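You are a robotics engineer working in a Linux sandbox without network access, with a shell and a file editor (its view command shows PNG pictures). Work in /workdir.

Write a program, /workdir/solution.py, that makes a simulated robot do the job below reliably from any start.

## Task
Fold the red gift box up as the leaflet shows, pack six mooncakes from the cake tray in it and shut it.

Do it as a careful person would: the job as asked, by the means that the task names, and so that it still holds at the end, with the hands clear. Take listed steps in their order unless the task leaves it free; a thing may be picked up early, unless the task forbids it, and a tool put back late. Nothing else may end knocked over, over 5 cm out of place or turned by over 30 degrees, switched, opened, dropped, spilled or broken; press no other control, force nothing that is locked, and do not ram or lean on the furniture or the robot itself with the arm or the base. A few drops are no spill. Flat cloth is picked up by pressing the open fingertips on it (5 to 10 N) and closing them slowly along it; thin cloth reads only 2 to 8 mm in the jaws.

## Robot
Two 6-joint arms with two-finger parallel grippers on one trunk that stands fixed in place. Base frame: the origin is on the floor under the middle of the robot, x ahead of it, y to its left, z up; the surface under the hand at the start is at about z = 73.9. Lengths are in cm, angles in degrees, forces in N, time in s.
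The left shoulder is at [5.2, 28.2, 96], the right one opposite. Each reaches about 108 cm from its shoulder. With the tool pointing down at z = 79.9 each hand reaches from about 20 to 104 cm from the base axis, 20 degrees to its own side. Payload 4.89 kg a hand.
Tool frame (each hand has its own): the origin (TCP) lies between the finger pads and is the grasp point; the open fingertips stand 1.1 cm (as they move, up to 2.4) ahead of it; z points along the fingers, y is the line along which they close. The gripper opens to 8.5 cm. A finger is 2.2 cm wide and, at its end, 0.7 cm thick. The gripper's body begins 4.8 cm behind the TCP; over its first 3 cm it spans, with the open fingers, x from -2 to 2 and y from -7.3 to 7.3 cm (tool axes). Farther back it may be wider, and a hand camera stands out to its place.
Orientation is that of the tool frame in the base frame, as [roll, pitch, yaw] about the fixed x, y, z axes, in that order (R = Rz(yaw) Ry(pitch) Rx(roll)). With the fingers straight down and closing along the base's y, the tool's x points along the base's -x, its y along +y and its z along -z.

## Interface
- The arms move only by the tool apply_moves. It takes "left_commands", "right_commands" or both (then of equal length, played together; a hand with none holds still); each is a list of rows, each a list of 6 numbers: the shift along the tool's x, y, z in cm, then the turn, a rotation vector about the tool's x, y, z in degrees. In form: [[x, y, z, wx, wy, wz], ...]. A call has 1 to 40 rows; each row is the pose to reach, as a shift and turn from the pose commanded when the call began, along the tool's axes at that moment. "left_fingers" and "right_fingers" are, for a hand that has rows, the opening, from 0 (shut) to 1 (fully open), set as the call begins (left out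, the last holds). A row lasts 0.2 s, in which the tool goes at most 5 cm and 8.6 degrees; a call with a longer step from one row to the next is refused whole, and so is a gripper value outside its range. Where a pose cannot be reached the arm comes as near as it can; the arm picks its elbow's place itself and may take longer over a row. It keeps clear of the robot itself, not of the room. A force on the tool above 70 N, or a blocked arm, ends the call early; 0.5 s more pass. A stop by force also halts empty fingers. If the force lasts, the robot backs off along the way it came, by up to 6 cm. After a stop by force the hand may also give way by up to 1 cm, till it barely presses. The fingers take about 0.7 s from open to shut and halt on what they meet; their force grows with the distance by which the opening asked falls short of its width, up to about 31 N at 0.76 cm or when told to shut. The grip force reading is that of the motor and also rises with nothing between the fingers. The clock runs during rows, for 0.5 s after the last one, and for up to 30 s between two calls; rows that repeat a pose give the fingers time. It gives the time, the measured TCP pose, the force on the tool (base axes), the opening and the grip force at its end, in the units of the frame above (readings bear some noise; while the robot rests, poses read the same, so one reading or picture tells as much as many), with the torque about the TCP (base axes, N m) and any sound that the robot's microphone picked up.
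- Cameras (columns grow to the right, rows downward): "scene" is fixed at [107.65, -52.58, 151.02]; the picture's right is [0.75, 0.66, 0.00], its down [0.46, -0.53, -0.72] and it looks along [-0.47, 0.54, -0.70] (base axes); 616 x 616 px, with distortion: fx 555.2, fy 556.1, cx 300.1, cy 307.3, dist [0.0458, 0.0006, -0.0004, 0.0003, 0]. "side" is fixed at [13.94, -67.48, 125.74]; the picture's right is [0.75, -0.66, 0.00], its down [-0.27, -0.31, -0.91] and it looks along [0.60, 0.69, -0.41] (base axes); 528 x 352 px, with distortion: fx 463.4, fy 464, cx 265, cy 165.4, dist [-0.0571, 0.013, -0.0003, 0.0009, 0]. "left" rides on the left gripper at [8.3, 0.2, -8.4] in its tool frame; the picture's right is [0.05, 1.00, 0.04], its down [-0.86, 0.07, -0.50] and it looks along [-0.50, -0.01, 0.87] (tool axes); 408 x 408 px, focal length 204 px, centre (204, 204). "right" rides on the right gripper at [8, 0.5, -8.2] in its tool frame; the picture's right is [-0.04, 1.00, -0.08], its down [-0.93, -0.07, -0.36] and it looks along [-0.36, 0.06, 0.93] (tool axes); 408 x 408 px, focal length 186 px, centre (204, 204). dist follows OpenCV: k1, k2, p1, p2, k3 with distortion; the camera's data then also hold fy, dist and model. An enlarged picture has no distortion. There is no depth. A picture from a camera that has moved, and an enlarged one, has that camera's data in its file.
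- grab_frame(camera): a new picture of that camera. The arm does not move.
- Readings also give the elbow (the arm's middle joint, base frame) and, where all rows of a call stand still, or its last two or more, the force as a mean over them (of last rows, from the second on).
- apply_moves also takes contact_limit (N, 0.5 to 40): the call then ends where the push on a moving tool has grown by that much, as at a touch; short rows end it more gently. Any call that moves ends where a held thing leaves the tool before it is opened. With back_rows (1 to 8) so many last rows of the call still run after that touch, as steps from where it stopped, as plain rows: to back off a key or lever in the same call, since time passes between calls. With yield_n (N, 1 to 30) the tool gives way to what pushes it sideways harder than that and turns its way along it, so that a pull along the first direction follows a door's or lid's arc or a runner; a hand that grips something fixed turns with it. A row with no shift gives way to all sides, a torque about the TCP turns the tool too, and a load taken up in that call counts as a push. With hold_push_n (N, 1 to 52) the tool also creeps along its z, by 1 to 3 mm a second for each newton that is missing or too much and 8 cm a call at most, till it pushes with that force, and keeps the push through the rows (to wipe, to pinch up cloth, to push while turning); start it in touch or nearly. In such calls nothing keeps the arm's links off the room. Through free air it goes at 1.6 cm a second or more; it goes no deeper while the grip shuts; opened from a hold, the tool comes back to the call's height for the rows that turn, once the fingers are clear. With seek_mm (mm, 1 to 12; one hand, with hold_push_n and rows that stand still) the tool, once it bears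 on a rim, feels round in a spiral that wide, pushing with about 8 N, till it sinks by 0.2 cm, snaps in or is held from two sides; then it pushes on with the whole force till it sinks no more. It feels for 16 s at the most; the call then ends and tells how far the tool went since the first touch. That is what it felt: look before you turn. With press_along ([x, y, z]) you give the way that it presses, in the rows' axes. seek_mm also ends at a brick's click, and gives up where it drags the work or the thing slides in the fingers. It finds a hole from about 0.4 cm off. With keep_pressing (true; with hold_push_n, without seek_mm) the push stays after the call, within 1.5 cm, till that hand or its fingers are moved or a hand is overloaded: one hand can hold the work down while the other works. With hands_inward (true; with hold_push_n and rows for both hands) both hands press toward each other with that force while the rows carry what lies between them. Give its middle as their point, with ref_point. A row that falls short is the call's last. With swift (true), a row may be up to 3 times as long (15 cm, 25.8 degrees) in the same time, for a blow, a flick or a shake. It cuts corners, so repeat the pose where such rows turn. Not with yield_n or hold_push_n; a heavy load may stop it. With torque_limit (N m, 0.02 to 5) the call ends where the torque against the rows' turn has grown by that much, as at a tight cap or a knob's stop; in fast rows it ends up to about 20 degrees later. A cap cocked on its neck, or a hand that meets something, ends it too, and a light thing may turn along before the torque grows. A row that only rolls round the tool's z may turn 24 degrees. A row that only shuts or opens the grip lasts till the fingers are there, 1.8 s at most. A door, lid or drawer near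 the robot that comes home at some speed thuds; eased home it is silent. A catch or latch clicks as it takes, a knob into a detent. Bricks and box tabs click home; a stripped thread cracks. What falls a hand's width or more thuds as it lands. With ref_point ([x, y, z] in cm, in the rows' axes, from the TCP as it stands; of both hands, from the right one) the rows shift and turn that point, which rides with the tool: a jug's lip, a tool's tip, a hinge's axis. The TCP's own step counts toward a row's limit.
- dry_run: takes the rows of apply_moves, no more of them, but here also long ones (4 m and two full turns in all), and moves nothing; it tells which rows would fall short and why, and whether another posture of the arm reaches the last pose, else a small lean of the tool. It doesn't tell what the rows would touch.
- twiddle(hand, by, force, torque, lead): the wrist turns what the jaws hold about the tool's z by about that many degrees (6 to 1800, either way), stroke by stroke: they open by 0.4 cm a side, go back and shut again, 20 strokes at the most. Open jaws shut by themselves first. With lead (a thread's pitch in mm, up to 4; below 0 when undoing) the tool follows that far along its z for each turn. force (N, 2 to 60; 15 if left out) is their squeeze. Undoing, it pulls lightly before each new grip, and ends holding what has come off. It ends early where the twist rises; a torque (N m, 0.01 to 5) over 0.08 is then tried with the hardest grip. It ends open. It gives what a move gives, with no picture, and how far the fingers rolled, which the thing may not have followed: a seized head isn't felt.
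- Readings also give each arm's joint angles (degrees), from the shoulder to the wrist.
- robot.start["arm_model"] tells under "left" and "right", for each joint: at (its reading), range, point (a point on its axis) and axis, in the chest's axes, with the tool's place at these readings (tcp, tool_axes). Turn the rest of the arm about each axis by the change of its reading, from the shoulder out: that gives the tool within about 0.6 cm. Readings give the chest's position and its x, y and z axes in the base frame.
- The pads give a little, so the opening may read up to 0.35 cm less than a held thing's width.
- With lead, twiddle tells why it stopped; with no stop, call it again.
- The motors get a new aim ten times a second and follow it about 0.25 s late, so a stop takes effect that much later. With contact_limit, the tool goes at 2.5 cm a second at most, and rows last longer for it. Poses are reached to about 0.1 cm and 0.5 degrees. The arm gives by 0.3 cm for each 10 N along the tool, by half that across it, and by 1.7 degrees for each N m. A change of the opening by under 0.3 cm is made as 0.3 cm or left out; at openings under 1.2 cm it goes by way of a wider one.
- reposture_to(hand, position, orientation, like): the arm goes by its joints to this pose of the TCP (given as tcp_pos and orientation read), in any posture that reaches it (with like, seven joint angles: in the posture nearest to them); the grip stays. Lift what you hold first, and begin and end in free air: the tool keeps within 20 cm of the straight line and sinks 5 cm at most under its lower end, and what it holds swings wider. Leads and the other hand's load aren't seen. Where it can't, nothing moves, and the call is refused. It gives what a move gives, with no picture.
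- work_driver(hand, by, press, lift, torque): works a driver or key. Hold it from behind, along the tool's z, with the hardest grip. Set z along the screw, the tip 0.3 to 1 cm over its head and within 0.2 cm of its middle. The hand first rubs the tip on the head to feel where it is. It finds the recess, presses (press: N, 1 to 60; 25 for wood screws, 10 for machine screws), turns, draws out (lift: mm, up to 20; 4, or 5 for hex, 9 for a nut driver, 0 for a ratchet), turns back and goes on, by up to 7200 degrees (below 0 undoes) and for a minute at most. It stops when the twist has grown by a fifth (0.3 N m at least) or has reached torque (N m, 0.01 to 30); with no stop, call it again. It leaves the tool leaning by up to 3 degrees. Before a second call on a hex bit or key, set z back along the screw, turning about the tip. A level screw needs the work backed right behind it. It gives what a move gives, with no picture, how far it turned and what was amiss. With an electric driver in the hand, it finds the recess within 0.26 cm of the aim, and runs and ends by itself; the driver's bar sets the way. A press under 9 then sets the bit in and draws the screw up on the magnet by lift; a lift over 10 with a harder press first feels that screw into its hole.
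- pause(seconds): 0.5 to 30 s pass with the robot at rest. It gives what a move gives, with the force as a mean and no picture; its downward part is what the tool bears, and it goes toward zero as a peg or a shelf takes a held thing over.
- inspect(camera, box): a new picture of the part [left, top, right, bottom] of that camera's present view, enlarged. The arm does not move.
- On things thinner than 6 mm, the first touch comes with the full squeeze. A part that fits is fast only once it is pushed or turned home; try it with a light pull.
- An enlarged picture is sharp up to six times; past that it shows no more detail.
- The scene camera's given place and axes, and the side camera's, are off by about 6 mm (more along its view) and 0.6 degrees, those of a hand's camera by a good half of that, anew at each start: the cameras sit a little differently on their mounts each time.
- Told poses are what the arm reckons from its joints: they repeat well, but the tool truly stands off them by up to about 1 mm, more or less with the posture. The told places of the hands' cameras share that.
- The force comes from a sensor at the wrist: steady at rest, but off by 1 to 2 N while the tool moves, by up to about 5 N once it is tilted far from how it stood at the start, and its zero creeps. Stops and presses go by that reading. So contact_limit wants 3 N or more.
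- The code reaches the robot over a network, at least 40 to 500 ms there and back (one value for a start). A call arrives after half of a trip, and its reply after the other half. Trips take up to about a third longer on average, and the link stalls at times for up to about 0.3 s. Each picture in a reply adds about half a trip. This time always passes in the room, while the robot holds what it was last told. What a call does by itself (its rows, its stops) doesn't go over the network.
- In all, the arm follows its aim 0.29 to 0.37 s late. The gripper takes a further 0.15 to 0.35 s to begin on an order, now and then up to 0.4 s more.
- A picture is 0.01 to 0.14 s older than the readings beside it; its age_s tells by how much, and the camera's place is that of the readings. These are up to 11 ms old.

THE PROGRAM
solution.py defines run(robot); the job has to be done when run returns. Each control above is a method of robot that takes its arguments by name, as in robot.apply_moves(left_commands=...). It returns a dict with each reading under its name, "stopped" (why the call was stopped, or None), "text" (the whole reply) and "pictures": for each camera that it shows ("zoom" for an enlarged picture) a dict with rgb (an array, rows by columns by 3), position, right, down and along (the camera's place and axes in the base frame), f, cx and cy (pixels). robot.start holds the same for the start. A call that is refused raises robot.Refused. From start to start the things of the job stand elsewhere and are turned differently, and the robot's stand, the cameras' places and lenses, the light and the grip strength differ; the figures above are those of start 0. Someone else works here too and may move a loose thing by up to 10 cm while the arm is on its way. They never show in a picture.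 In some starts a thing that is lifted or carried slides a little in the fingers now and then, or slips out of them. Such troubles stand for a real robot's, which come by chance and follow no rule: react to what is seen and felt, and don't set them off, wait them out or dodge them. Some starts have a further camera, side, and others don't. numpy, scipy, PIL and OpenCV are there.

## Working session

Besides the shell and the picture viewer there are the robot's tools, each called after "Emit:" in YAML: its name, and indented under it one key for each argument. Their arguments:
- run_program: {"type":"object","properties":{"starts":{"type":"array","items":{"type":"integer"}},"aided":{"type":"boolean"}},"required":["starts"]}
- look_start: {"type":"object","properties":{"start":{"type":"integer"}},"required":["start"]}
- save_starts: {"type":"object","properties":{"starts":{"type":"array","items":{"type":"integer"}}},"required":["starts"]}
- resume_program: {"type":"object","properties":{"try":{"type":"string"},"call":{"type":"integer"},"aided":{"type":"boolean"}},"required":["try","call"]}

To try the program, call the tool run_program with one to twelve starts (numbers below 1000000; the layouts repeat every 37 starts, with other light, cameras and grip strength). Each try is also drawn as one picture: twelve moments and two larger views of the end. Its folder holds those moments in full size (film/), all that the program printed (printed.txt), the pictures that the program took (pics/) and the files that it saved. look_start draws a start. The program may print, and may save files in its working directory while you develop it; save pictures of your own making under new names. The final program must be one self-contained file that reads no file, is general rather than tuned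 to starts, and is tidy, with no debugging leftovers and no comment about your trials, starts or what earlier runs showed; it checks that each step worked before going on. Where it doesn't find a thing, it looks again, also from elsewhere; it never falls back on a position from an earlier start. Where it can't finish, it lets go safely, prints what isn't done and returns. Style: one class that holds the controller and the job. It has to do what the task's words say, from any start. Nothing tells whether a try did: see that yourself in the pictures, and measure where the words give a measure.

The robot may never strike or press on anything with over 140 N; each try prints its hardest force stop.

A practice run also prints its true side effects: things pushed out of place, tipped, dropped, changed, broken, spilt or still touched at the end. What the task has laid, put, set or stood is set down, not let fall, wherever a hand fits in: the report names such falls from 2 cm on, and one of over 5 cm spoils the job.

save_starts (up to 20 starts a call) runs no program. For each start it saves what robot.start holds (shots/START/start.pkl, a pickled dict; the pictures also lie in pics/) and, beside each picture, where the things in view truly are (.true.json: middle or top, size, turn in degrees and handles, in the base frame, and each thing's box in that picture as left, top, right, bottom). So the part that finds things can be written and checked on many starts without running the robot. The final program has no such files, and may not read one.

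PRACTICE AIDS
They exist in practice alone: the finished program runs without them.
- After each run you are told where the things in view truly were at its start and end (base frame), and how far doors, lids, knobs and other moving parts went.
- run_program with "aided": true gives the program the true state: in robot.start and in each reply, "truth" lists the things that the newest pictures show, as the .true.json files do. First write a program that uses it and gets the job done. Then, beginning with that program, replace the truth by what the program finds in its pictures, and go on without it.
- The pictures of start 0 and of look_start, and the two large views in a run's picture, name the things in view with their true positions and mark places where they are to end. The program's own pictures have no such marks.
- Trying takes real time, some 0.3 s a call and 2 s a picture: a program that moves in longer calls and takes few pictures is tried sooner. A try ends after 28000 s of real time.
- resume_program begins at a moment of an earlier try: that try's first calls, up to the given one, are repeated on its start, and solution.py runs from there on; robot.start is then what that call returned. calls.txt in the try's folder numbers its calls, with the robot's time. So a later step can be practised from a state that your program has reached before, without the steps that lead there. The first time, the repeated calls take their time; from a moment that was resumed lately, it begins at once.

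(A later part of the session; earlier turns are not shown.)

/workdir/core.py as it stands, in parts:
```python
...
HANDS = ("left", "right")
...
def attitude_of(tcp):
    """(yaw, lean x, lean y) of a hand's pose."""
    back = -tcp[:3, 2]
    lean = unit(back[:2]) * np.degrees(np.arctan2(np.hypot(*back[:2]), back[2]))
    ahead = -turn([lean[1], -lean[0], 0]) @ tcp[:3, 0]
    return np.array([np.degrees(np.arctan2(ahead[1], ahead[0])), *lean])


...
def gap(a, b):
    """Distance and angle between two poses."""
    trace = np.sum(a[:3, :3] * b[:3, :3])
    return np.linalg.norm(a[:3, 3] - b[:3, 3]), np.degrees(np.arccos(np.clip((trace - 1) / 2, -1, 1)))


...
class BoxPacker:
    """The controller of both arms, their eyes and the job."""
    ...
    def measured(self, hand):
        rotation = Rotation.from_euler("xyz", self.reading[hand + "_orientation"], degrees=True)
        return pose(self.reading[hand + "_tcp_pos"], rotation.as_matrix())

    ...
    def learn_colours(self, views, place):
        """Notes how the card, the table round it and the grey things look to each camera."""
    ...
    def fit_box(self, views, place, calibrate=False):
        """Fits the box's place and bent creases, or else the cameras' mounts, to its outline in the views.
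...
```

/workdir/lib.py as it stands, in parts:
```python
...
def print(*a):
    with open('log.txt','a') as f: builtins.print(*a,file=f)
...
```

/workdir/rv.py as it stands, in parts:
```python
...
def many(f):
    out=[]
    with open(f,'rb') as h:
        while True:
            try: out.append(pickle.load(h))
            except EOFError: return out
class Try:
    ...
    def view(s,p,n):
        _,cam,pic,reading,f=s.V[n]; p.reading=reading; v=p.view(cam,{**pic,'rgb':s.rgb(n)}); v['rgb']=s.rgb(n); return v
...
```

```bash
cd /workdir && cat src/b_arms.py src/f_fold.py src/g_pack.py src/z_run.py
```

```text
class BoxPacker:
    """The controller of both arms, their eyes and the job."""

    def __init__(self, robot):
        self.robot = robot
        self.reading = robot.start
        self.aim = {hand: self.measured(hand) for hand in HANDS}
        self.jaws = {hand: min(self.width(hand), 8.5) for hand in HANDS}
        self.lens = {hand: np.linalg.inv(self.aim[hand]) @ self.camera_pose(robot.start["pictures"][hand]) for hand in HANDS}
        self.mount_error = {camera: np.zeros(6) for camera in robot.start["pictures"]}
        self.overviews = {camera: self.view(camera, picture) for camera, picture in robot.start["pictures"].items()}
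        self.warm_level = {}  # camera -> warmth that parts wood, card and cakes from floor, tray and leaflet
        self.card_red = {}  # camera -> redness of the table and of the card
        self.table = 74.0
        self.place = None  # x, y and yaw of the box
        self.angles = dict.fromkeys(PANELS, 0.0)
        self.bent = set()  # panels whose creases have been worked on
        self.table_edge = None  # inward normal and offset of the edge next to the robot
        self.room = np.zeros(3), np.full((1, 1, 1), 99.0)  # a grid's corner and its distances from things
        self.stages = [dict(stage) for stage in STAGES]  # what is still to be folded
        self.ways = {}  # step -> the ways to do it
        self.cakes = []  # x, y and height of the foot of those that are still to be packed
        self.slots = list(SLOTS)  # places in the box that are still empty
        self.tray = None  # x and y where the cakes were last seen
        self.packer = "right"  # the hand that fetches the cakes
        self.setbacks = 0  # since the last step that worked; each makes the hands give things a wider berth
        self.clicks = 0  # how many the microphone has picked up
        self.cake_size = np.array([4.6, 2.6])  # diameter and height, until they are measured

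    # ---------------------------------------------------------------- readings and motion

    def measured(self, hand):
        rotation = Rotation.from_euler("xyz", self.reading[hand + "_orientation"], degrees=True)
        return pose(self.reading[hand + "_tcp_pos"], rotation.as_matrix())

    def force(self, hand):
        return np.array(self.reading.get(hand + "_mean force", self.reading[hand + "_wrist_force"]))

    def width(self, hand):
        return self.reading[hand + "_gripper_width"]

    def squeeze(self, hand):
        return self.reading[hand + "_finger_force"]

    def grips(self, hand):
        return self.squeeze(hand) > 0.25

    def move(self, paths=None, jaws=None, step=4.5, dwell=0, touch=None):
        """Takes hands through lists of poses, together, and tells whether they got to the end.

        A push that grows by `touch` ends the move; a grip that slackens only interrupts it.
        """
        jaws = dict(jaws or {})
        paths = {hand: [self.aim[hand]] for hand in jaws} | (paths or {})
        count = max(map(len, paths.values())) + dwell
        rows = subdivide({hand: [self.aim[hand], *path] + [path[-1]] * (count - len(path))
                          for hand, path in paths.items()}, step)
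        self.jaws.update(jaws)
        done, total = 0, len(next(iter(rows.values())))
        while done < total:
            order = {"contact_limit": touch} if touch else {}
            order |= {hand + "_fingers": float(np.clip(jaws.pop(hand) / 8.5, 0, 1)) for hand in list(jaws)}
            for hand in rows:
                steps = np.linalg.inv(self.aim[hand]) @ np.array(rows[hand][done:done + 40])
                turns = Rotation.from_matrix(steps[:, :3, :3]).as_rotvec(degrees=True)
                order[hand + "_commands"] = np.hstack([steps[:, :3, 3], turns]).tolist()
            self.reading = self.robot.apply_moves(**order)
            self.clicks += self.reading["text"].count("click")
            why = self.reading["stopped"]
            for hand in rows:
                self.aim[hand] = self.measured(hand) if why else rows[hand][done:done + 40][-1]
            if not why:
                done += 40
            elif "left the tool" in why:
                row = re.search(r"row (\d+)", why)
                done += max(1, int(row[1]) - 2) if row else 1
                rows_left = subdivide({hand: [self.aim[hand], *rows[hand][min(done, total - 1):]] for hand in rows}, step)
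                rows, done, total = rows_left, 0, len(next(iter(rows_left.values())))
            elif touch:
                return False
            else:
                raise RuntimeError(why)
        return True

    # ---------------------------------------------------------------- reach and clearance

    def hand_spheres(self, hand, opening):
        """Spheres (x, y, z, radius) in the tool frame that cover a hand and its camera, fingers first."""
        pad, tip = opening / 2, finger_length(opening)
        finger = [(x, pad + y, tip - z, r) for y, z, r in ((0.4, 0.5, 0.55), (0.55, 1.7, 0.65), (0.7, 3.1, 0.8))
                  for x in (-0.55, 0.55)]
        finger += [(x, pad + 0.75, tip - 4.6, 0.95) for x in (-1.1, 1.1)]
        finger += [(0, pad + 2.4, tip - 5.3, 0.9), (0, 4.1 + 0.58 * pad, -4.6 - 0.42 * pad, 1.1),
                   (0, 5.5 + 0.15 * pad, -6.3 - 0.56 * pad, 1.2), (0, 1 + pad / 2, -5.2, 2.1), (0, 1.6, -8.4, 3.1)]
        spheres = [(x, side * y, z, r) for x, y, z, r in finger for side in (-1, 1)]
        spheres += [(0, 0, -11.7, 4.2), (0, 0, -15.7, 4.4), (0, 0, -20, 4.6), (0, 0, -24.2, 5), (0, 0, -27.5, 4.5)]
        spheres += [(-4.5, 0, -12, 2.7), (5.5, 0, -10.5, 1.5), (*carry(self.lens[hand], -1.6 * Z), 2.7)]
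        return np.array(spheres)

    def posture(self, hand, tcps, opening):
        """For each TCP pose, the centres of the spheres that cover arm and hand; their radii; the reach to spare."""
        tcps = np.reshape(tcps, (-1, 4, 4))
        side, shoulder = OUTWARD[hand], SHOULDERS[hand]
        wrist = tcps[:, :3, 3] - 24.2 * tcps[:, :3, 2]
        dx, dy = (wrist - shoulder)[:, :2].T
        heading = np.arctan2(dy, dx) + side * np.arcsin(np.minimum(1, 13.4 / np.hypot(dx, dy)))
        across = np.stack([-np.sin(heading), np.cos(heading), 0 * heading], 1)
        link = unit(np.cross(tcps[:, :3, 2], across))
        knee = wrist - 10 * link
        forearm_end = knee + side * 13.4 * across
        span = np.linalg.norm(forearm_end - shoulder, axis=1)
        way = unit(forearm_end - shoulder)
        along = np.minimum(42.5, (span ** 2 + 42.5 ** 2 - 39.2 ** 2) / (2 * span))[:, None]
        elbow = shoulder + along * way + np.sqrt(42.5 ** 2 - along ** 2) * np.cross(way, across)
        roll = np.degrees(np.arccos(np.clip(-np.sum(tcps[:, :3, 0] * link, 1), -1, 1)))
        arm = [wrist - 5 * link, knee, knee - 3 * link] + [knee + side * d * across for d in (6, 11, 15)]
        arm += [*np.linspace(forearm_end, elbow, 7)[1:], *np.linspace(elbow, shoulder, 7)[:5] - side * 12 * across]
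        own = self.hand_spheres(hand, opening)
        centres = np.einsum("nij,kj->nki", tcps[:, :3, :3], own[:, :3]) + tcps[:, None, :3, 3]
        return (np.concatenate([centres, np.stack(arm, 1)], 1), np.append(own[:, 3], np.repeat([4.8, 6, 4.8, 7], [4, 2, 5, 6])),
                np.minimum(80.7 - span, (168 - roll) / 4))

    def box_points(self, angles):
        """Points in the box frame on the rims of the panels."""
        frames = fold(angles)
        return np.vstack([carry(frames[name], rim) for name, (rim, _) in RIMS.items()])

    def clearance(self, parts, frames=np.eye(4), obstacles=None, charted=True):
        """For each frame and pose, the least room to the arms' reach, to things about and to each other.

        Where several frames are given they are the box's, and the arms are kept off its walls too.
        """
        shape = *np.shape(frames)[:-2], max(len(part.poses) for part in parts)
        bodies, room = [], np.inf
        for hand, opening, poses in parts:
            centres, radii, spare = self.posture(hand, frames[..., None, :, :] @ np.array(poses), opening)
            if charted:
                spare = np.minimum(spare, np.min(self.elbow_room(centres) - radii, 1) - 0.5 - 0.4 * self.setbacks)
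            if obstacles is not None:
                spare = np.minimum(spare, [np.min(cdist(body, obstacles).min(1) - radii) for body in centres])
            if frames.ndim == 3:
                boxes = np.repeat(frames, len(poses), 0)
                arm = (centres[:, radii > 4] - boxes[:, None, :3, 3]) @ boxes[:, :3, :3]
                apart = np.linalg.norm(arm - np.clip(arm, [-10, -7.2, 0], [10, 26.2, WALL]), axis=-1)
                spare = np.minimum(spare, np.min(apart - radii[radii > 4], 1))
            staying = np.minimum(np.arange(shape[-1]), len(poses) - 1)
            room = np.minimum(room, spare.reshape(*shape[:-1], len(poses))[..., staying])
            bodies.append((centres.reshape(*shape[:-1], len(poses), len(radii), 3)[..., staying, :, :], radii))
        for (one, one_radii), (other, other_radii) in itertools.combinations(bodies, 2):
            for index in zip(*np.nonzero(np.broadcast_to(room.min(-1, keepdims=True) > -3, shape))):
                room[index] = min(room[index], np.min(cdist(one[index], other[index]) - one_radii[:, None] - other_radii))
        return room

    def lifted(self, tcp, height=HOVER):
        return pose(Z * max(0, self.table + height - tcp[2, 3])) @ tcp

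    def beside_box(self, hand, back=9, aside=16):
        """A point so far from the box toward the robot and toward the hand's own side."""
        return self.place[:2] + [-back, OUTWARD[hand] * aside]

    def lookout(self, hand, point, yaw=0, height=26):
        """An upright pose over a point, or as near to that as the hand reaches."""
        shoulder = SHOULDERS[hand][:2]
        way = point[:2] - shoulder
        return pose([*(shoulder + way * min(1, 85 / np.linalg.norm(way))), self.table + height], attitude(yaw))

    def rest(self, hand):
        """A pose on the hand's own side of the box and of the robot, out of the other hand's way."""
        x, y = self.beside_box(hand, 20, 30)
        return self.lookout(hand, np.array([x, OUTWARD[hand] * max(OUTWARD[hand] * y, 25)]), height=18)

    def travel(self, goals, jaws=None):
        """Takes the hands to their goals through free air; a hand without a goal goes to its rest."""
        rests = {hand: self.rest(hand) for hand in HANDS}
        goals, jaws = rests | goals, jaws or {}
        box = carry(self.box_frame(), self.box_points(self.angles))
        best, least = None, -0.6
        for height, route in itertools.product((HOVER, 19, 27), ROUTES):
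            paths = {}
            for hand, order in zip(HANDS, route.split()):
                stops = self.aim[hand], rests[hand], goals[hand]
                paths[hand] = [stops[0], *(self.lifted(stops[int(k)], height) for k in order), stops[2]]
            rows = subdivide(paths, 2)
            room = self.clearance([Part(hand, jaws.get(hand, self.jaws[hand]), rows[hand]) for hand in HANDS], obstacles=box)
            spare = room.min() - min(1, room[0], room[-1])
            if spare > least:
                best, least = paths, spare
            if spare > -0.2:
                break
        if best is None:
            raise RuntimeError("the hands have no free way")
        self.move({hand: path[1:] for hand, path in best.items()}, jaws, dwell=1)
        self.aim = {hand: self.measured(hand) for hand in HANDS}  # a stop under load leaves the aim uncertain

    def withdraw(self):
        """Lifts both hands straight up, clear of the walls."""
        self.move({hand: [self.lifted(self.aim[hand])] for hand in HANDS})

    def work(self, paths=None, jaws=None, **options):
        """A move with poses in the box frame."""
        return self.move({hand: list(self.box_frame() @ np.array(path)) for hand, path in (paths or {}).items()}, jaws, **options)

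    # ---------------------------------------------------------------- folding

    def take_up(self, parts):
        """Brings the hands over their first poses, sees that the box is still there and lowers them."""
        planned = self.place
        above = {part.hand: self.lifted(self.box_frame() @ part.poses[0]) for part in parts}
        self.travel(above, {part.hand: part.opening for part in parts})
        self.look()
        if np.linalg.norm((self.place - planned) * [1, 1, 0.3]) > 1.2:
            raise RuntimeError("the box has been moved")
        if any(gap(self.aim[hand], above[hand])[0] > 1 for hand in above):
            self.travel(above)
        lowest = {hand: [pose(Z * (poses[0][2, 3] < 3)) @ poses[0]] for hand, _, poses in parts}
        if not self.work(lowest, touch=10, dwell=2):
            raise RuntimeError("a hand met something on its way down")

    def hold(self, part):
        """Shuts open jaws on the wall between them, or presses shut ones on the card; gives the hand's pose."""
        tcp = part.poses[:2][-1] if part.opening else pose(-1.1 * Z) @ part.poses[0]
        unloaded = self.force(part.hand)
        self.work({part.hand: [tcp]}, {part.hand: 0}, step=0.5, dwell=3)
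        if part.opening and self.width(part.hand) < 0.02:
            raise RuntimeError("the jaws found no wall to hold")
        if not part.opening and (self.force(part.hand) - unloaded)[2] < 6:
            raise RuntimeError("the holding hand feels no table")
        return tcp

    def tray_stop(self, handle):
        """The right hand's part in pinning the tray down, in the widest gap between its cakes."""
        self.find_cakes()
        cakes, self.cakes = np.array(self.cakes) + self.table * Z, []
        spots = self.level_grid(self.tray, 4, 0.25, TRAY).reshape(-1, 3)
        spots = spots[np.sort(cdist(spots, cakes))[:, :4].max(1) < 6.2]
        if len(cakes) < 4 or len(spots) == 0:
            raise RuntimeError("the tray has no place for a finger")
        spot = spots[cdist(spots, cakes).min(1).argmax()]
        tops = np.vstack([cake + COMPASS * self.cake_size[0] / 2 + self.cake_size[1] * Z for cake in cakes])
        stops = [Part("right", 0, [np.linalg.inv(self.box_frame()) @ fingertip(spot + 0.25 * Z, attitude(yaw, (-lean, 0)))])
                 for lean in (0, 12) for yaw in range(-45, 91, 15)]
        return max(stops, key=lambda stop: min(self.clearance([stop], self.box_frame(), tops, charted=False)[0],
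                                               self.clearance([handle, stop], self.box_frame(), charted=False).min()))

    def slide(self, place, handle):
        """Slides the box along the table toward a place; a tray that would go along is pinned down lightly."""
        stops = [self.tray_stop(handle)] if self.under_tray() else []
        self.take_up([handle, *stops])
        for stop in stops:
            if self.work({stop.hand: [pose(-1 * Z) @ stop.poses[0]]}, step=0.15, touch=3):
                raise RuntimeError("the finger found no tray")
            self.move({stop.hand: [pose(-0.16 * Z) @ self.aim[stop.hand]]})
< truncated lines 253-304 >
        self.bent |= set(splayed)

    def fold_ear(self, name, worker, holder):
        """Sweeps an ear in while its side is held, and pinches it flat, so that it springs back to square."""
        hand, opening, lean = worker.hand, 4.5, attitude_of(worker.poses[0])[2]

        def arc(angles):
            return [at_ear(name, 3.2 * sin(angle) - opening / 2 - 0.4, 3.2 * cos(angle), lean) for angle in angles]

        self.hold(holder)
        self.work({hand: arc([0])}, step=1.5)
        self.work({hand: [*arc(range(0, 121, 20)), at_ear(name, 0.3, -2.6, lean)]}, {hand: opening}, step=1.2)
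        self.move(jaws={hand: 0.8}, dwell=3)
        self.move(jaws={hand: opening}, dwell=2)
        self.work({hand: arc((120, 90, 60, 40))})
        self.move(jaws={holder.hand: holder.opening}, dwell=2)

    def raise_front(self, name, worker, holder):
        """Stands the front wall up against the ears and lets it spring back, so that a finger fits under it."""
        self.hold(holder)
        self.hook_edge(name, worker.hand, FRONT)
        path = (2.5, 9.3), (0, 9), (0, 9), (0, 9), (2.5, 9), (6, 7.5), (11, 6)
        self.work({worker.hand: [hooking(name, *point) for point in path]}, step=1.5)

    def roll_front(self, name, worker, holder):
        """Rolls the inner wall over the front ears, clamps it to the front wall and presses its tabs home.

        The leading finger pushes on the inner wall while the other one keeps the front wall up.
        """
        opening, lean = worker.opening, attitude_of(worker.poses[0])[1]
        creases = "front wall", "wall top", "inner wall"
        start = np.minimum([self.angles[crease] for crease in creases], [90, 30, 30])
        states = [*np.linspace(start, [90, *start[1:]], 5), *np.linspace([90, *start[1:]], [90, 45, 45], 7)[1:]]
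        spots = [carry(fold(self.angles | dict(zip(creases, state)))[name], -15.7 * Y) for state in states]
        self.hold(holder)
        self.clicks = 0
        self.work({"right": [rolling(y, z, lean, 35, -opening / 2) for _, y, z in spots]}, step=1)
        self.angles |= dict.fromkeys(creases, 46)
        self.bent |= set(creases)
        for width, tilt, z in ((3.4, 18, 2.7), (2.4, 0, 1.7), (2.4, 0, 0.6), (1.8, 0, 0.6), (1.4, 0, 0.6), (1.1, 0, 0.6)):
            self.work({"right": [rolling(-7.3, z, lean, tilt, width / 2)]}, {"right": width}, step=0.6, dwell=2)
            if self.width("right") > width + 0.6:
                break
        else:
            self.work({"right": [clamping()]}, step=1)
            self.move(jaws={"right": 0, "left": holder.opening}, dwell=3)
            self.work({"left": [pose(6 * Z) @ holder.poses[1]]})
            self.work({"left": [on_ridge(8.5), on_ridge(6.3)]}, {"left": 0}, dwell=2)
            for height, width in ((4.5, 0), (4.5, 0.7), (4.5, 0), (5.2, 0), (3.7, 0), (3.7, 0.7), (3.7, 0)):
                self.work({"left": [on_ridge(height)]}, {"right": width}, step=0.25, dwell=3)
                if self.clicks > 1:
                    break
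            self.work({"left": [on_ridge(8.5)]}, step=1)
        self.move(jaws={"right": 3 if self.clicks else 8.5}, dwell=3)
        self.move({"right": [self.lifted(self.aim["right"], 8.5)]})
        if not self.clicks:
            raise RuntimeError("the inner wall's tabs did not click home")
        self.angles |= dict.fromkeys(LOCKED, 90)

    def crease_back(self, name, worker, holder):
        """Swings lid and back wall up by the flap, so that they stay raised enough for a finger."""
        hand = worker.hand
        self.hold(holder)
        self.work({hand: [on_flap(0)]}, step=2)
        self.hold(Part(hand, worker.opening, [on_flap(0)]))
        self.work({hand: [on_flap(angle) for angle in range(5, 96, 5)]})
        self.work({hand: [on_flap(angle) for angle in range(90, 29, -5)]})
        self.move(jaws={hand: worker.opening, holder.hand: holder.opening}, dwell=3)
        self.work({hand: [on_flap(30) @ pose(-5 * Z)]})
        self.angles["flap"] = 44

    def shut_lid(self, name, worker, helper):
        """Raises the back wall, lowers the lid with its wings inside, tucks the flap in and presses the lid home."""
        self.work({"right": [poking("right", -7.35, 3.8)]}, step=1)
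        lowest = min(18, self.angles["back wall"] - 8)
        self.work({"left": [under_lid(lowest - 3, 23)] + [under_lid(angle) for angle in np.linspace(lowest, 85, 14)]
                   + [on_lid(0, 11.5), on_lid(0)]}, step=2)
        self.work({"left": [on_lid(angle) for angle in range(5, 51, 5)]})
        self.angles |= {"back wall": 90, "flap": 90}
        self.bent.add("flap")
        self.work({"right": [poking("right", -12, 6), poking("right", -12, 12)]})
        self.work({"left": [on_lid(56), on_lid(62)]}, step=1)
        self.work({"right": [tucking(62, flap) for flap in range(90, -1, -10)]}, step=1)
        lids, radii = (67, 72, 77), (3, 2.6, 1.9)
        self.work({"left": [on_lid(lid) for lid in lids],
                   "right": [tucking(lid, -3, radius) for lid, radius in zip(lids, radii)]}, step=0.5)
        self.work({"right": [poking("right", -13, 8)]})
        self.work({"left": [on_lid(84), on_lid(90)]}, step=0.4, dwell=3)

    # ---------------------------------------------------------------- packing

    def in_box(self, point):
        return np.all(np.abs(carry(np.linalg.inv(self.box_frame()), point)[:2]) < (9.6, 7.2))

    def view_cakes(self, middle):
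        """Views of a spot on the table from two sides and from afar."""
        hand, views = self.packer, []
        for yaw in (-60, 20):
            self.travel({hand: self.lookout(hand, middle, OUTWARD[hand] * yaw, 20)}, {hand: 8.5})
            views.append(self.snap(hand))
        return [*views, self.snap("scene", np.append(middle[:2], self.table))]

    def find_cakes(self):
        """Looks for the cakes that are not yet in the box, from above their last place and on the way to the box."""
        for middle in (self.tray, (self.tray + self.place[:2]) / 2):
            views = self.view_cakes(middle)
            found = [cake for cake in self.spot_cakes(views, middle, 26) if not self.in_box(cake) and self.inland(cake) > 0]
            if found:
                self.cakes = self.measure_cakes(views[:2], found[:len(self.slots)], resize=len(self.slots) == CAKES)
                self.tray = np.mean(self.cakes, 0)[:2]
                return
        raise RuntimeError("no further cake is to be found")

    def count_cakes(self):
        """Looks which places in the box are still empty, and notes the cakes that lie between places."""
        views = self.view_cakes(self.place)[:2]
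        self.look()
        found = [cake for cake in self.spot_cakes(views, self.place, 12, CARD) if self.in_box(cake)][:CAKES]
        slack = 1.3 if len(found) == CAKES else 0.8
        apart = cdist(np.reshape(found, (-1, 3))[:, :2], carry(self.box_frame(), SLOTS)[:, :2]) > slack
        self.slots = [slot for slot, empty in zip(SLOTS, apart.all(0)) if empty]
        self.cakes = [cake for cake, astray in zip(found, apart.all(1)) if astray]

    def grasp_for(self, cake, slot):
        """The yaw and lean that reach a cake and its slot and leave the fingers most room, and that room."""
        options = list(itertools.product(np.arange(-90, 91, 15) - 30 * OUTWARD[self.packer], CAKE_LEANS))
        picks = np.array([on_cake(cake + self.table * Z, *option) for option in options])
        drops = [self.box_frame() @ on_cake(slot, slot_yaw(slot), lean) for _, lean in options]
        opening = self.cake_size[0] + 1.1
        room = self.clearance([Part(self.packer, opening, [*(pose(4 * Z) @ picks), *drops])]).reshape(2, -1).min(0)
        others = [other + self.table * Z for other in self.cakes if other is not cake]
        others += list(carry(self.box_frame(), SLOTS)[cdist(SLOTS, self.slots).all(1)])
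        things = np.vstack([carry(self.box_frame(), self.box_points(self.angles)),
                            *(other + COMPASS * self.cake_size[0] / 2 + 2 * Z for other in others)])
        spheres = self.hand_spheres(self.packer, opening)
        free = [np.min(cdist(carry(pick, spheres[:, :3]), things).min(1) - spheres[:, 3]) for pick in picks]
        effort = [abs(yaw - self.place[2] - slot_yaw(slot)) / 600 + lean / 50 for yaw, lean in options]
        best = np.argmax(3 * np.minimum(room, 0) + np.minimum(free, 0.5) - effort)
        return *options[best], min(room[best], free[best])

    def pick_cake(self, slot):
        """Takes the next cake in a grip too light to dent it; gives the hand's lean, or None if the cake has gone."""
        def urgency(cake):
            beyond_reach = max(0, -self.posture(self.packer, on_cake(cake + self.table * Z, 0, 0), 0)[2][0])
            return max(0, -self.grasp_for(cake, slot)[2]), -beyond_reach, np.linalg.norm(cake[:2] - self.place[:2])

        self.cakes = sorted(self.cakes, key=urgency)
        yaw, lean, _ = self.grasp_for(self.cakes[0], slot)
        cake = self.cakes.pop(0)
        above = self.lifted(on_cake(cake + self.table * Z, yaw, lean), 12)
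        self.travel({self.packer: above}, {self.packer: self.cake_size[0] + 1.1})
        for height in (3, 0):
            views = [self.snap(self.packer)]
            seen = [spot for spot in self.spot_cakes(views, cake, 4, cake[2]) if np.linalg.norm(spot - cake) < 1]
            if not seen:
                self.cakes = []
                return None
            cake = self.measure_cakes(views, seen[:1])[0]
            if not self.move({self.packer: [on_cake(cake + (self.table + up) * Z, yaw, lean) for up in (3, height)]}, touch=4):
                raise RuntimeError("the fingers met something beside a cake")
        self.grip_cake()
        return lean

    def grip_cake(self):
        """Narrows the grip till it just holds; jaws asked a millimetre under a cake's width would dent it."""
        for opening in self.cake_size[0] + np.arange(0.27, -0.9, -0.03):
            self.move(jaws={self.packer: opening}, dwell=2)
            if self.squeeze(self.packer) > 1.45:
                return
            self.move(jaws={self.packer: opening + 0.4}, dwell=1)  # the jaws make no small step but by way of a larger one
        raise RuntimeError("the jaws found no cake")

    def lay_cake(self, slot, lean):
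        """Carries the held cake low to the front wall, over it and down to its slot; tells whether it was felt all the way."""
        start, yaw = np.linalg.inv(self.box_frame()) @ self.aim[self.packer], slot_yaw(slot)
        low, high, gate = TRAY + self.cake_size[1] + 1, WALL + 1.3, np.array([slot[0], -12, 0])
        stops = [] if self.in_box(self.aim[self.packer][:3, 3]) else [gate + low * Z, gate + high * Z]
        path = [on_cake(stop, yaw, lean) for stop in (*stops, slot + high * Z)]
        start[2, 3] = path[0][2, 3]
        self.work({self.packer: [start, start, *path]}, step=2.5)
        if self.grips(self.packer):
            self.work({self.packer: [on_cake(slot + 1.5 * Z, yaw, lean)]}, step=1.5)
        self.work({self.packer: [on_cake(slot, yaw, lean)]}, step=0.15, touch=3)
        felt = self.grips(self.packer)
        self.move(jaws={self.packer: self.jaws[self.packer] + 0.9}, dwell=2)
        return felt

    def pack_cake(self):
        """Takes one cake to the next empty place, and looks into the box after a slip and after the last one."""
        ways = self.packing_ways()
        (index,), _ = self.rate(ways, [self.place])
        self.packer = ways[index][0].hand
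        if not self.cakes:
            self.find_cakes()
        lean = self.pick_cake(self.slots[0])
        if lean is not None:
            laid = self.lay_cake(self.slots[0], lean)
            self.withdraw()
            if laid and len(self.slots) > 1:
                self.slots = self.slots[1:]
                self.look()
            else:
                self.count_cakes()

    # ---------------------------------------------------------------- the job

    def do_step(self, name, parts, expected):
        """Works one crease and sees that its panel stays where it should."""
        action, slack = {"side": (self.fold_up, 12), "wing": (self.fold_up, 7), "flap": (self.fold_up, 16),
                         "ear": (self.fold_ear, 20), "front": (self.raise_front, 15), "inner": (self.roll_front, 20),
                         "back": (self.crease_back, 12), "lid": (self.shut_lid, 5)}[name.removesuffix(" wall").split()[-1]]
        self.take_up(parts)
        self.bent.add(name)
        action(name, *parts)
        self.angles[name] = expected
        self.withdraw()
        outermost = "front wall" if name == "inner wall" else name
        self.look([outermost])
        if self.angles[outermost] < expected - slack:
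            raise RuntimeError(f"the {name} did not stay folded")
        if name == "inner wall":
            self.angles |= dict.fromkeys(LOCKED, 90)
            self.bent -= LOCKED
        elif name == "back wall":
            self.bent.discard("flap")
        elif name.endswith(("ear", "wing")):
            self.angles[name] = expected
            self.bent.remove(name)

    def let_go(self):
        """Opens the jaws a little and lifts the hands off the work."""
        self.move(jaws={hand: min(8.5, self.width(hand) + 1.3) for hand in HANDS}, dwell=2)
        self.withdraw()

    def do_job(self):
        """Goes through the leaflet's steps, packing the cakes before the last; after a setback it looks and tries again."""
        self.survey()
        for _ in range(60):
            try:
                name, parts = self.choose(self.stages)
                if name == "lid" and self.slots:
                    self.pack_cake()
                    continue
                self.do_step(name, parts, self.stages[0][name])
                del self.stages[0][name]
                self.stages, self.setbacks = [stage for stage in self.stages if stage], 0
                if not self.stages:
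                    return self.travel({})
            except RuntimeError:
                self.setbacks += 1
                if self.setbacks > 5:
                    raise
                self.let_go()
                self.cakes = []
                self.look([name for name in PANELS if name in self.bent])
                if self.setbacks % 2 == 0:
                    self.chart_table(self.look_round(26))
        raise RuntimeError("the work makes no headway")

    def run(self):
        try:
            self.do_job()
            print("The box is folded, packed with six mooncakes and shut.")
        except (RuntimeError, ValueError, self.robot.Refused) as trouble:
            left = ", ".join(name for stage in self.stages for name in stage)
            print(f"Not done, as {trouble}. Still to fold: {left}. Cakes still to pack: {len(self.slots)}.")
            with contextlib.suppress(RuntimeError, self.robot.Refused):
                self.let_go()


def run(robot):
    BoxPacker(robot).run()
```

```bash
cd /workdir && cat > t37.py <<'E'
from rv import *
rgb=lambda f:np.array(Image.open(f).convert('RGB'))
class R: pass
def load(d):
    V=many(d+'/views.pkl')
    fs=sorted(glob.glob(d+'/pics/*.png'),key=lambda f:int(os.path.basename(f).split('_')[0]))
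    V0=[v for v in V if v[0]==0]; V1=[v for v in V if v[0]>0]; fs1=fs[len(fs)-len(V1):]
    r=R(); r.start={**V0[0][3],'pictures':{v[1]:{**v[2],'rgb':rgb(f'{d}/pics/000_{v[1]}.png')} for v in V0}}
    p=BoxPacker(r); views=[]
    for v,f in list(zip(V1,fs1))[:8]:
        p.reading=v[3]; w=p.view(v[1],{**v[2],'rgb':rgb(f)}); w['rgb']=rgb(f); w['age']=v[2].get('age_s'); w['tcp']=p.measured(v[1]) if v[1] in HANDS else None; views.append(w)
    return p,views
if __name__=='__main__':
    p,views=load('/workdir/runs/059_start1068'); p.table=74.49
    p.place=np.array([84.44,20.33,35.48]); p.learn_colours(views,p.place)
    for v in views[:6]:
        print(v['camera'],v['age'],v['tcp'][:3,3],attitude_of(v['tcp']), 'lens drift', np.round(gap(np.linalg.inv(v['tcp'])@v['pose'],p.lens[v['camera']]),2))
    for k in range(3):
        place,_,err,counts=p.fit_box(views,p.place,True); print(place,counts.tolist(),err['right'],err['left'])
    for fs in (0.97,0.98,0.99,1.01,1.02,1.03,1.04):
        vs=[{**v,'focal':v['focal']*(fs if v['camera']=='right' else 1)} for v in views]
        place,_,err,counts=p.fit_box(vs,p.place,True); print(fs,place,counts.tolist(),err['right'],err['left'])
E
python t37.py; grep -n "" runs/059_start1068/calls.txt | sed -n 1,22p | cut -c1-200
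```

```text
left 0.045 [75.47 36.31 87.46] [0.  0.3 0.1] lens drift [0.06 0.  ]
right 0.026 [75.47  4.37 87.5 ] [-0.  0.  0.] lens drift [0.02 0.95]
left 0.024 [ 75.4   36.31 100.51] [55.1   0.06  0.08] lens drift [0.02 0.  ]
right 0.028 [ 75.47   4.35 100.49] [55.   -0.22  0.03] lens drift [0.04 0.42]
left 0.028 [ 75.39  36.3  100.49] [-55.3   -0.14   0.03] lens drift [0.02 0.45]
right 0.023 [ 75.41   4.29 100.56] [-55.     0.06  -0.08] lens drift [0.03 0.75]
[84.75 20.   35.37] [[123, 123], [70, 76], [158, 158], [149, 156], [152, 152], [85, 140], [110, 113], [151, 156]] [-0.1   0.11 -1.16  0.3   0.28  0.26] [-0.29 -0.8   0.67 -0.58 -0.14 -0.39]
[84.75 20.   35.37] [[123, 123], [70, 76], [158, 158], [149, 156], [152, 152], [85, 140], [110, 113], [151, 156]] [-0.1   0.11 -1.16  0.3   0.28  0.26] [-0.29 -0.8   0.67 -0.58 -0.14 -0.39]
[84.75 20.   35.37] [[123, 123], [70, 76], [158, 158], [149, 156], [152, 152], [85, 140], [110, 113], [151, 156]] [-0.1   0.11 -1.16  0.3   0.28  0.26] [-0.29 -0.8   0.67 -0.58 -0.14 -0.39]
0.97 [84.74 19.98 35.31] [[123, 123], [73, 74], [158, 158], [152, 155], [153, 153], [89, 139], [110, 113], [151, 156]] [-0.74  0.07 -0.17  0.18  0.66  0.26] [-0.29 -0.79  0.67 -0.58 -0.14 -0.34]
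0.98 [84.74 19.99 35.31] [[123, 123], [74, 75], [158, 158], [152, 155], [152, 152], [92, 140], [110, 113], [151, 156]] [-0.54  0.06 -0.49  0.18  0.52  0.27] [-0.29 -0.79  0.67 -0.58 -0.15 -0.34]
0.99 [84.74 19.99 35.34] [[123, 123], [69, 74], [158, 158], [149, 155], [152, 152], [89, 140], [110, 113], [151, 156]] [-0.32  0.09 -0.83  0.24  0.4   0.26] [-0.29 -0.79  0.67 -0.58 -0.14 -0.37]
1.01 [84.76 20.   35.4 ] [[123, 123], [67, 76], [158, 158], [149, 155], [152, 152], [84, 139], [110, 113], [151, 156]] [ 0.13  0.13 -1.49  0.36  0.16  0.25] [-0.29 -0.8   0.67 -0.58 -0.14 -0.42]
1.02 [84.76 20.   35.41] [[123, 123], [62, 76], [158, 158], [150, 156], [152, 152], [82, 140], [110, 113], [151, 156]] [ 0.35  0.14 -1.82  0.39  0.03  0.25] [-0.29 -0.8   0.67 -0.58 -0.14 -0.43]
1.03 [84.77 20.   35.43] [[123, 123], [62, 79], [158, 158], [151, 157], [152, 152], [82, 141], [109, 113], [151, 156]] [ 0.58  0.12 -2.16  0.4  -0.1   0.24] [-0.29 -0.81  0.67 -0.58 -0.14 -0.45]
1.04 [84.78 20.01 35.45] [[123, 123], [35, 79], [158, 158], [150, 156], [152, 152], [91, 142], [109, 113], [151, 156]] [ 0.8   0.12 -2.5   0.42 -0.22  0.25] [-0.29 -0.81  0.67 -0.58 -0.14 -0.48]
1:1 4.9 s apply_moves
2:2 7.6 s apply_moves
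3:3 9.0 s apply_moves
4:4 10.2 s apply_moves
5:5 12.7 s apply_moves
6:6 12.8 s grab_frame
7:7 12.9 s grab_frame
8:8 16.0 s apply_moves
9:9 16.1 s grab_frame
10:10 16.3 s grab_frame
11:11 20.7 s apply_moves
12:12 20.8 s grab_frame
13:13 21.0 s grab_frame
14:14 21.1 s grab_frame
15:15 24.2 s apply_moves
16:16 24.3 s grab_frame
17:17 29.0 s apply_moves
18:18 31.8 s apply_moves
19:19 33.2 s apply_moves
20:20 34.4 s apply_moves
21:21 36.8 s apply_moves
22:22 36.9 s grab_frame
```

```bash
cd /workdir && cat > t38.py <<'E'
from t37 import *
p,views=load('/workdir/runs/059_start1068'); p.table=74.49
p.place=np.array([84.44,20.33,35.48]); p.learn_colours(views,p.place)
for drop in range(8):
    vs=[v for i,v in enumerate(views) if i!=drop]
    place,_,err,counts=p.fit_box(vs,p.place,True); print('drop',drop,place,counts.tolist(),err['right'],err['left'])
for t in (74.0,74.2,74.35,74.6):
    p.table=t
    place,_,err,counts=p.fit_box(views,p.place,True); print('table',t,place,counts.tolist(),err['right'],err['left'])
p.table=74.49
for i in range(6):
    place,_,err,counts=p.fit_box([views[i]],p.place); print('alone, no mount',i,place,counts.tolist())
for v in views[:6]:
    L=np.linalg.inv(p.lens[v['camera']])@np.linalg.inv(v['tcp'])@v['pose']; print(v['camera'],L[:3,3],Rotation.from_matrix(L[:3,:3]).as_rotvec(degrees=True))
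E
python t38.py; cat runs/059_start1068/pics/000_scene.true.json 2>/dev/null | head -c 600
```

```text
drop 0 [84.75 20.01 35.37] [[70, 76], [158, 158], [149, 155], [153, 153], [85, 137], [110, 113], [151, 156]] [-0.11  0.1  -1.15  0.28  0.28  0.24] [-0.18 -0.84  0.65 -0.64 -0.31 -0.41]
drop 1 [84.74 19.98 35.32] [[123, 123], [158, 158], [151, 155], [154, 154], [84, 140], [110, 113], [151, 156]] [ 0.01  0.01 -1.09  0.18  0.18  0.25] [-0.29 -0.8   0.67 -0.59 -0.14 -0.34]
drop 2 [84.72 20.22 35.34] [[122, 125], [74, 74], [152, 154], [145, 149], [137, 137], [110, 113], [151, 156]] [-0.21  0.14 -1.04  0.16  0.19  0.22] [-0.5  -0.41  0.59 -0.22  0.45 -0.41]
drop 3 [84.74 19.97 35.34] [[123, 123], [74, 74], [157, 157], [153, 153], [136, 136], [110, 113], [151, 156]] [-0.42 -0.38 -0.67 -0.51  0.12  0.26] [-0.29 -0.81  0.67 -0.59 -0.14 -0.36]
drop 4 [84.71 20.25 35.33] [[102, 124], [74, 74], [157, 157], [152, 154], [137, 137], [110, 113], [151, 156]] [-0.22  0.14 -1.03  0.15  0.18  0.2 ] [-0.   -0.42  0.79 -0.31 -0.85 -0.42]
drop 5 [84.67 19.92 35.1 ] [[123, 123], [67, 74], [157, 157], [150, 154], [153, 153], [110, 113], [151, 156]] [ 0.14  0.24 -1.06  0.32  0.11  0.45] [-0.29 -0.78  0.68 -0.59 -0.14 -0.11]
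drop 6 [84.75 20.   35.37] [[123, 123], [70, 76], [158, 158], [149, 156], [152, 152], [85, 140], [152, 157]] [-0.1   0.11 -1.16  0.3   0.28  0.26] [-0.29 -0.8   0.67 -0.58 -0.14 -0.39]
drop 7 [84.75 20.   35.37] [[123, 123], [70, 76], [158, 158], [149, 156], [152, 152], [85, 140], [109, 112]] [-0.1   0.11 -1.16  0.3   0.28  0.25] [-0.29 -0.8   0.67 -0.58 -0.14 -0.4 ]
table 74.0 [84.75 19.99 35.38] [[123, 123], [69, 75], [158, 158], [149, 156], [152, 152], [84, 140], [109, 113], [151, 156]] [-0.1   0.12 -0.68  0.31  0.29  0.25] [-0.3  -0.8   1.16 -0.58 -0.14 -0.4 ]
table 74.2 [84.75 20.   35.37] [[123, 123], [69, 75], [158, 158], [149, 156], [152, 152], [85, 140], [109, 113], [151, 156]] [-0.1   0.11 -0.87  0.31  0.28  0.25] [-0.3  -0.8   0.96 -0.58 -0.14 -0.4 ]
table 74.35 [84.75 20.   35.37] [[123, 123], [70, 76], [158, 158], [149, 156], [152, 152], [85, 140], [110, 113], [151, 156]] [-0.1   0.11 -1.02  0.3   0.28  0.25] [-0.29 -0.8   0.81 -0.58 -0.14 -0.39]
table 74.6 [84.75 20.   35.37] [[123, 123], [70, 76], [158, 158], [149, 156], [152, 152], [85, 140], [110, 113], [151, 156]] [-0.1   0.11 -1.26  0.3   0.28  0.26] [-0.29 -0.8   0.56 -0.58 -0.15 -0.39]
alone, no mount 0 [83.8  20.39 34.73] [[64, 132]]
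alone, no mount 1 [84.45 19.58 35.69] [[41, 73]]
alone, no mount 2 [84.3  20.28 35.86] [[97, 166]]
alone, no mount 3 [84.29 20.17 35.18] [[85, 141]]
alone, no mount 4 [84.84 20.58 35.1 ] [[92, 151]]
alone, no mount 5 [84.26 20.71 35.23] [[77, 129]]
left [-0.04  0.02 -0.03] [ 0.01 -0.03  0.06]
right [ 0.01 -0.01  0.01] [ 0.03  0.03 -0.  ]
left [-0.02  0.01 -0.01] [ 0.03 -0.11 -0.01]
right [-0.03 -0.02  0.02] [ 0.01  0.01 -0.01]
left [-0.01 -0.02 -0.02] [-0.01 -0.02  0.01]
right [0.   0.02 0.03] [ 0.01  0.05 -0.01]
```

```bash
cd /workdir && ls runs/058_start1068 runs/059_start1068 | grep -v ck_; ls runs | tr '\n' ' ' | cut -c1-3000; nproc; cat layouts.py | head -30; ls shots | tr '\n' ' '; head -c 700 runs/058_start1068/calls.txt
```

```text
runs/058_start1068:
calls.txt
film
film.png
pics
printed.txt
solution.py

runs/059_start1068:
calls.txt
film
film.png
log.txt
looks.pkl
moves.txt
pics
printed.txt
room.pkl
solution.py
views.pkl
002_start11 003_start0 004_start0 005_start0 006_start0 007_start0 008_start0 009_start0 010_start0 011_start0 012_start0 013_start0 014_start0 015_start0 016_start0 017_start0 018_start0 019_start0 020_start0 021_start0 022_start0 023_start0 024_start0 025_start14 025_start17 025_start8 026_start14 026_start17 027_start0 028_start0 028_start12 028_start16 028_start5 029_start0 029_start16 029_start5 029_start9 030_start10 030_start12 030_start19 030_start2 030_start8 030_start9 031_start8 032_start8 033_start8 034_start8 035_start8 036_start12 037_start1 037_start11 037_start12 037_start13 037_start19 037_start2 037_start3 037_start4 037_start6 037_start7 037_start8 037_start9 038_start1 038_start11 038_start12 038_start14 038_start15 038_start17 038_start18 038_start3 038_start4 038_start8 039_start17 040_start17 041_start17 042_start17 043_start17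 044_start17 045_start17 046_start17 047_start17 048_start17 049_start17 050_start20 050_start21 050_start22 050_start23 050_start24 050_start25 050_start26 050_start27 050_start28 050_start29 050_start30 050_start31 051_start39 051_start42 051_start45 051_start58 051_start59 051_start61 051_start63 051_start64 051_start66 051_start68 052_start1008 052_start1009 052_start1011 052_start1014 052_start1020 052_start1023 052_start1028 052_start32 052_start33 052_start34 052_start35 052_start36 053_start35 054_start1000 054_start1002 054_start1003 054_start1005 054_start1006 054_start1010 054_start1012 054_start1013 054_start1015 054_start1016 054_start1034 054_start999 055_start1001 055_start1004 055_start1007 055_start1017 055_start1018 055_start1019 055_start1021 055_start1022 055_start1024 055_start1027 055_start1029 055_start1030 056_start1027 057_start1027 058_start1027 058_start1038 058_start1041 058_start1057 058_start1060 058_start1062 058_start1063 058_start1064 058_start1065 058_start1066 058_start1068 058_start1069 059_start1068 
2
import json,glob,pickle,numpy as np
def truth(i):
    T={};cakes=[]
    for f in glob.glob(f'/workdir/shots/{i}/pics/*.true.json'):
        for t in json.load(open(f))['things']:
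            T[t['name']]=t
            if t['name']=='mooncake' and t['centre'] not in [c['centre'] for c in cakes]: cakes.append(t)
    T['cakes']=cakes
    return T
def start(i): return pickle.load(open(f'/workdir/shots/{i}/start.pkl','rb'))
0 1 10 11 12 13 14 15 16 17 18 19 2 3 4 5 6 7 8 9 1 4.9 s apply_moves
2 7.6 s apply_moves
3 9.0 s apply_moves
4 10.2 s apply_moves
5 12.7 s apply_moves
6 12.8 s grab_frame
7 12.9 s grab_frame
8 16.0 s apply_moves
9 16.1 s grab_frame
10 16.3 s grab_frame
11 20.7 s apply_moves
12 20.8 s grab_frame
13 21.0 s grab_frame
14 21.1 s grab_frame
15 24.2 s apply_moves
16 24.3 s grab_frame
17 29.0 s apply_moves
18 32.0 s apply_moves
19 33.4 s apply_moves
20 34.6 s apply_moves
21 37.0 s apply_moves
22 37.1 s grab_frame
23 37.2 s grab_frame
24 40.3 s apply_moves
25 40.4 s grab_frame
26 40.6 s grab_frame
27 45.1 s apply_moves
28 45.2 s grab_frame
29 45.3 s grab_frame
30 45.5 s grab_frame
31 48.6 s apply_moves
32 48.7 s grab_frame
33 53.3 s apply_moves
34
```

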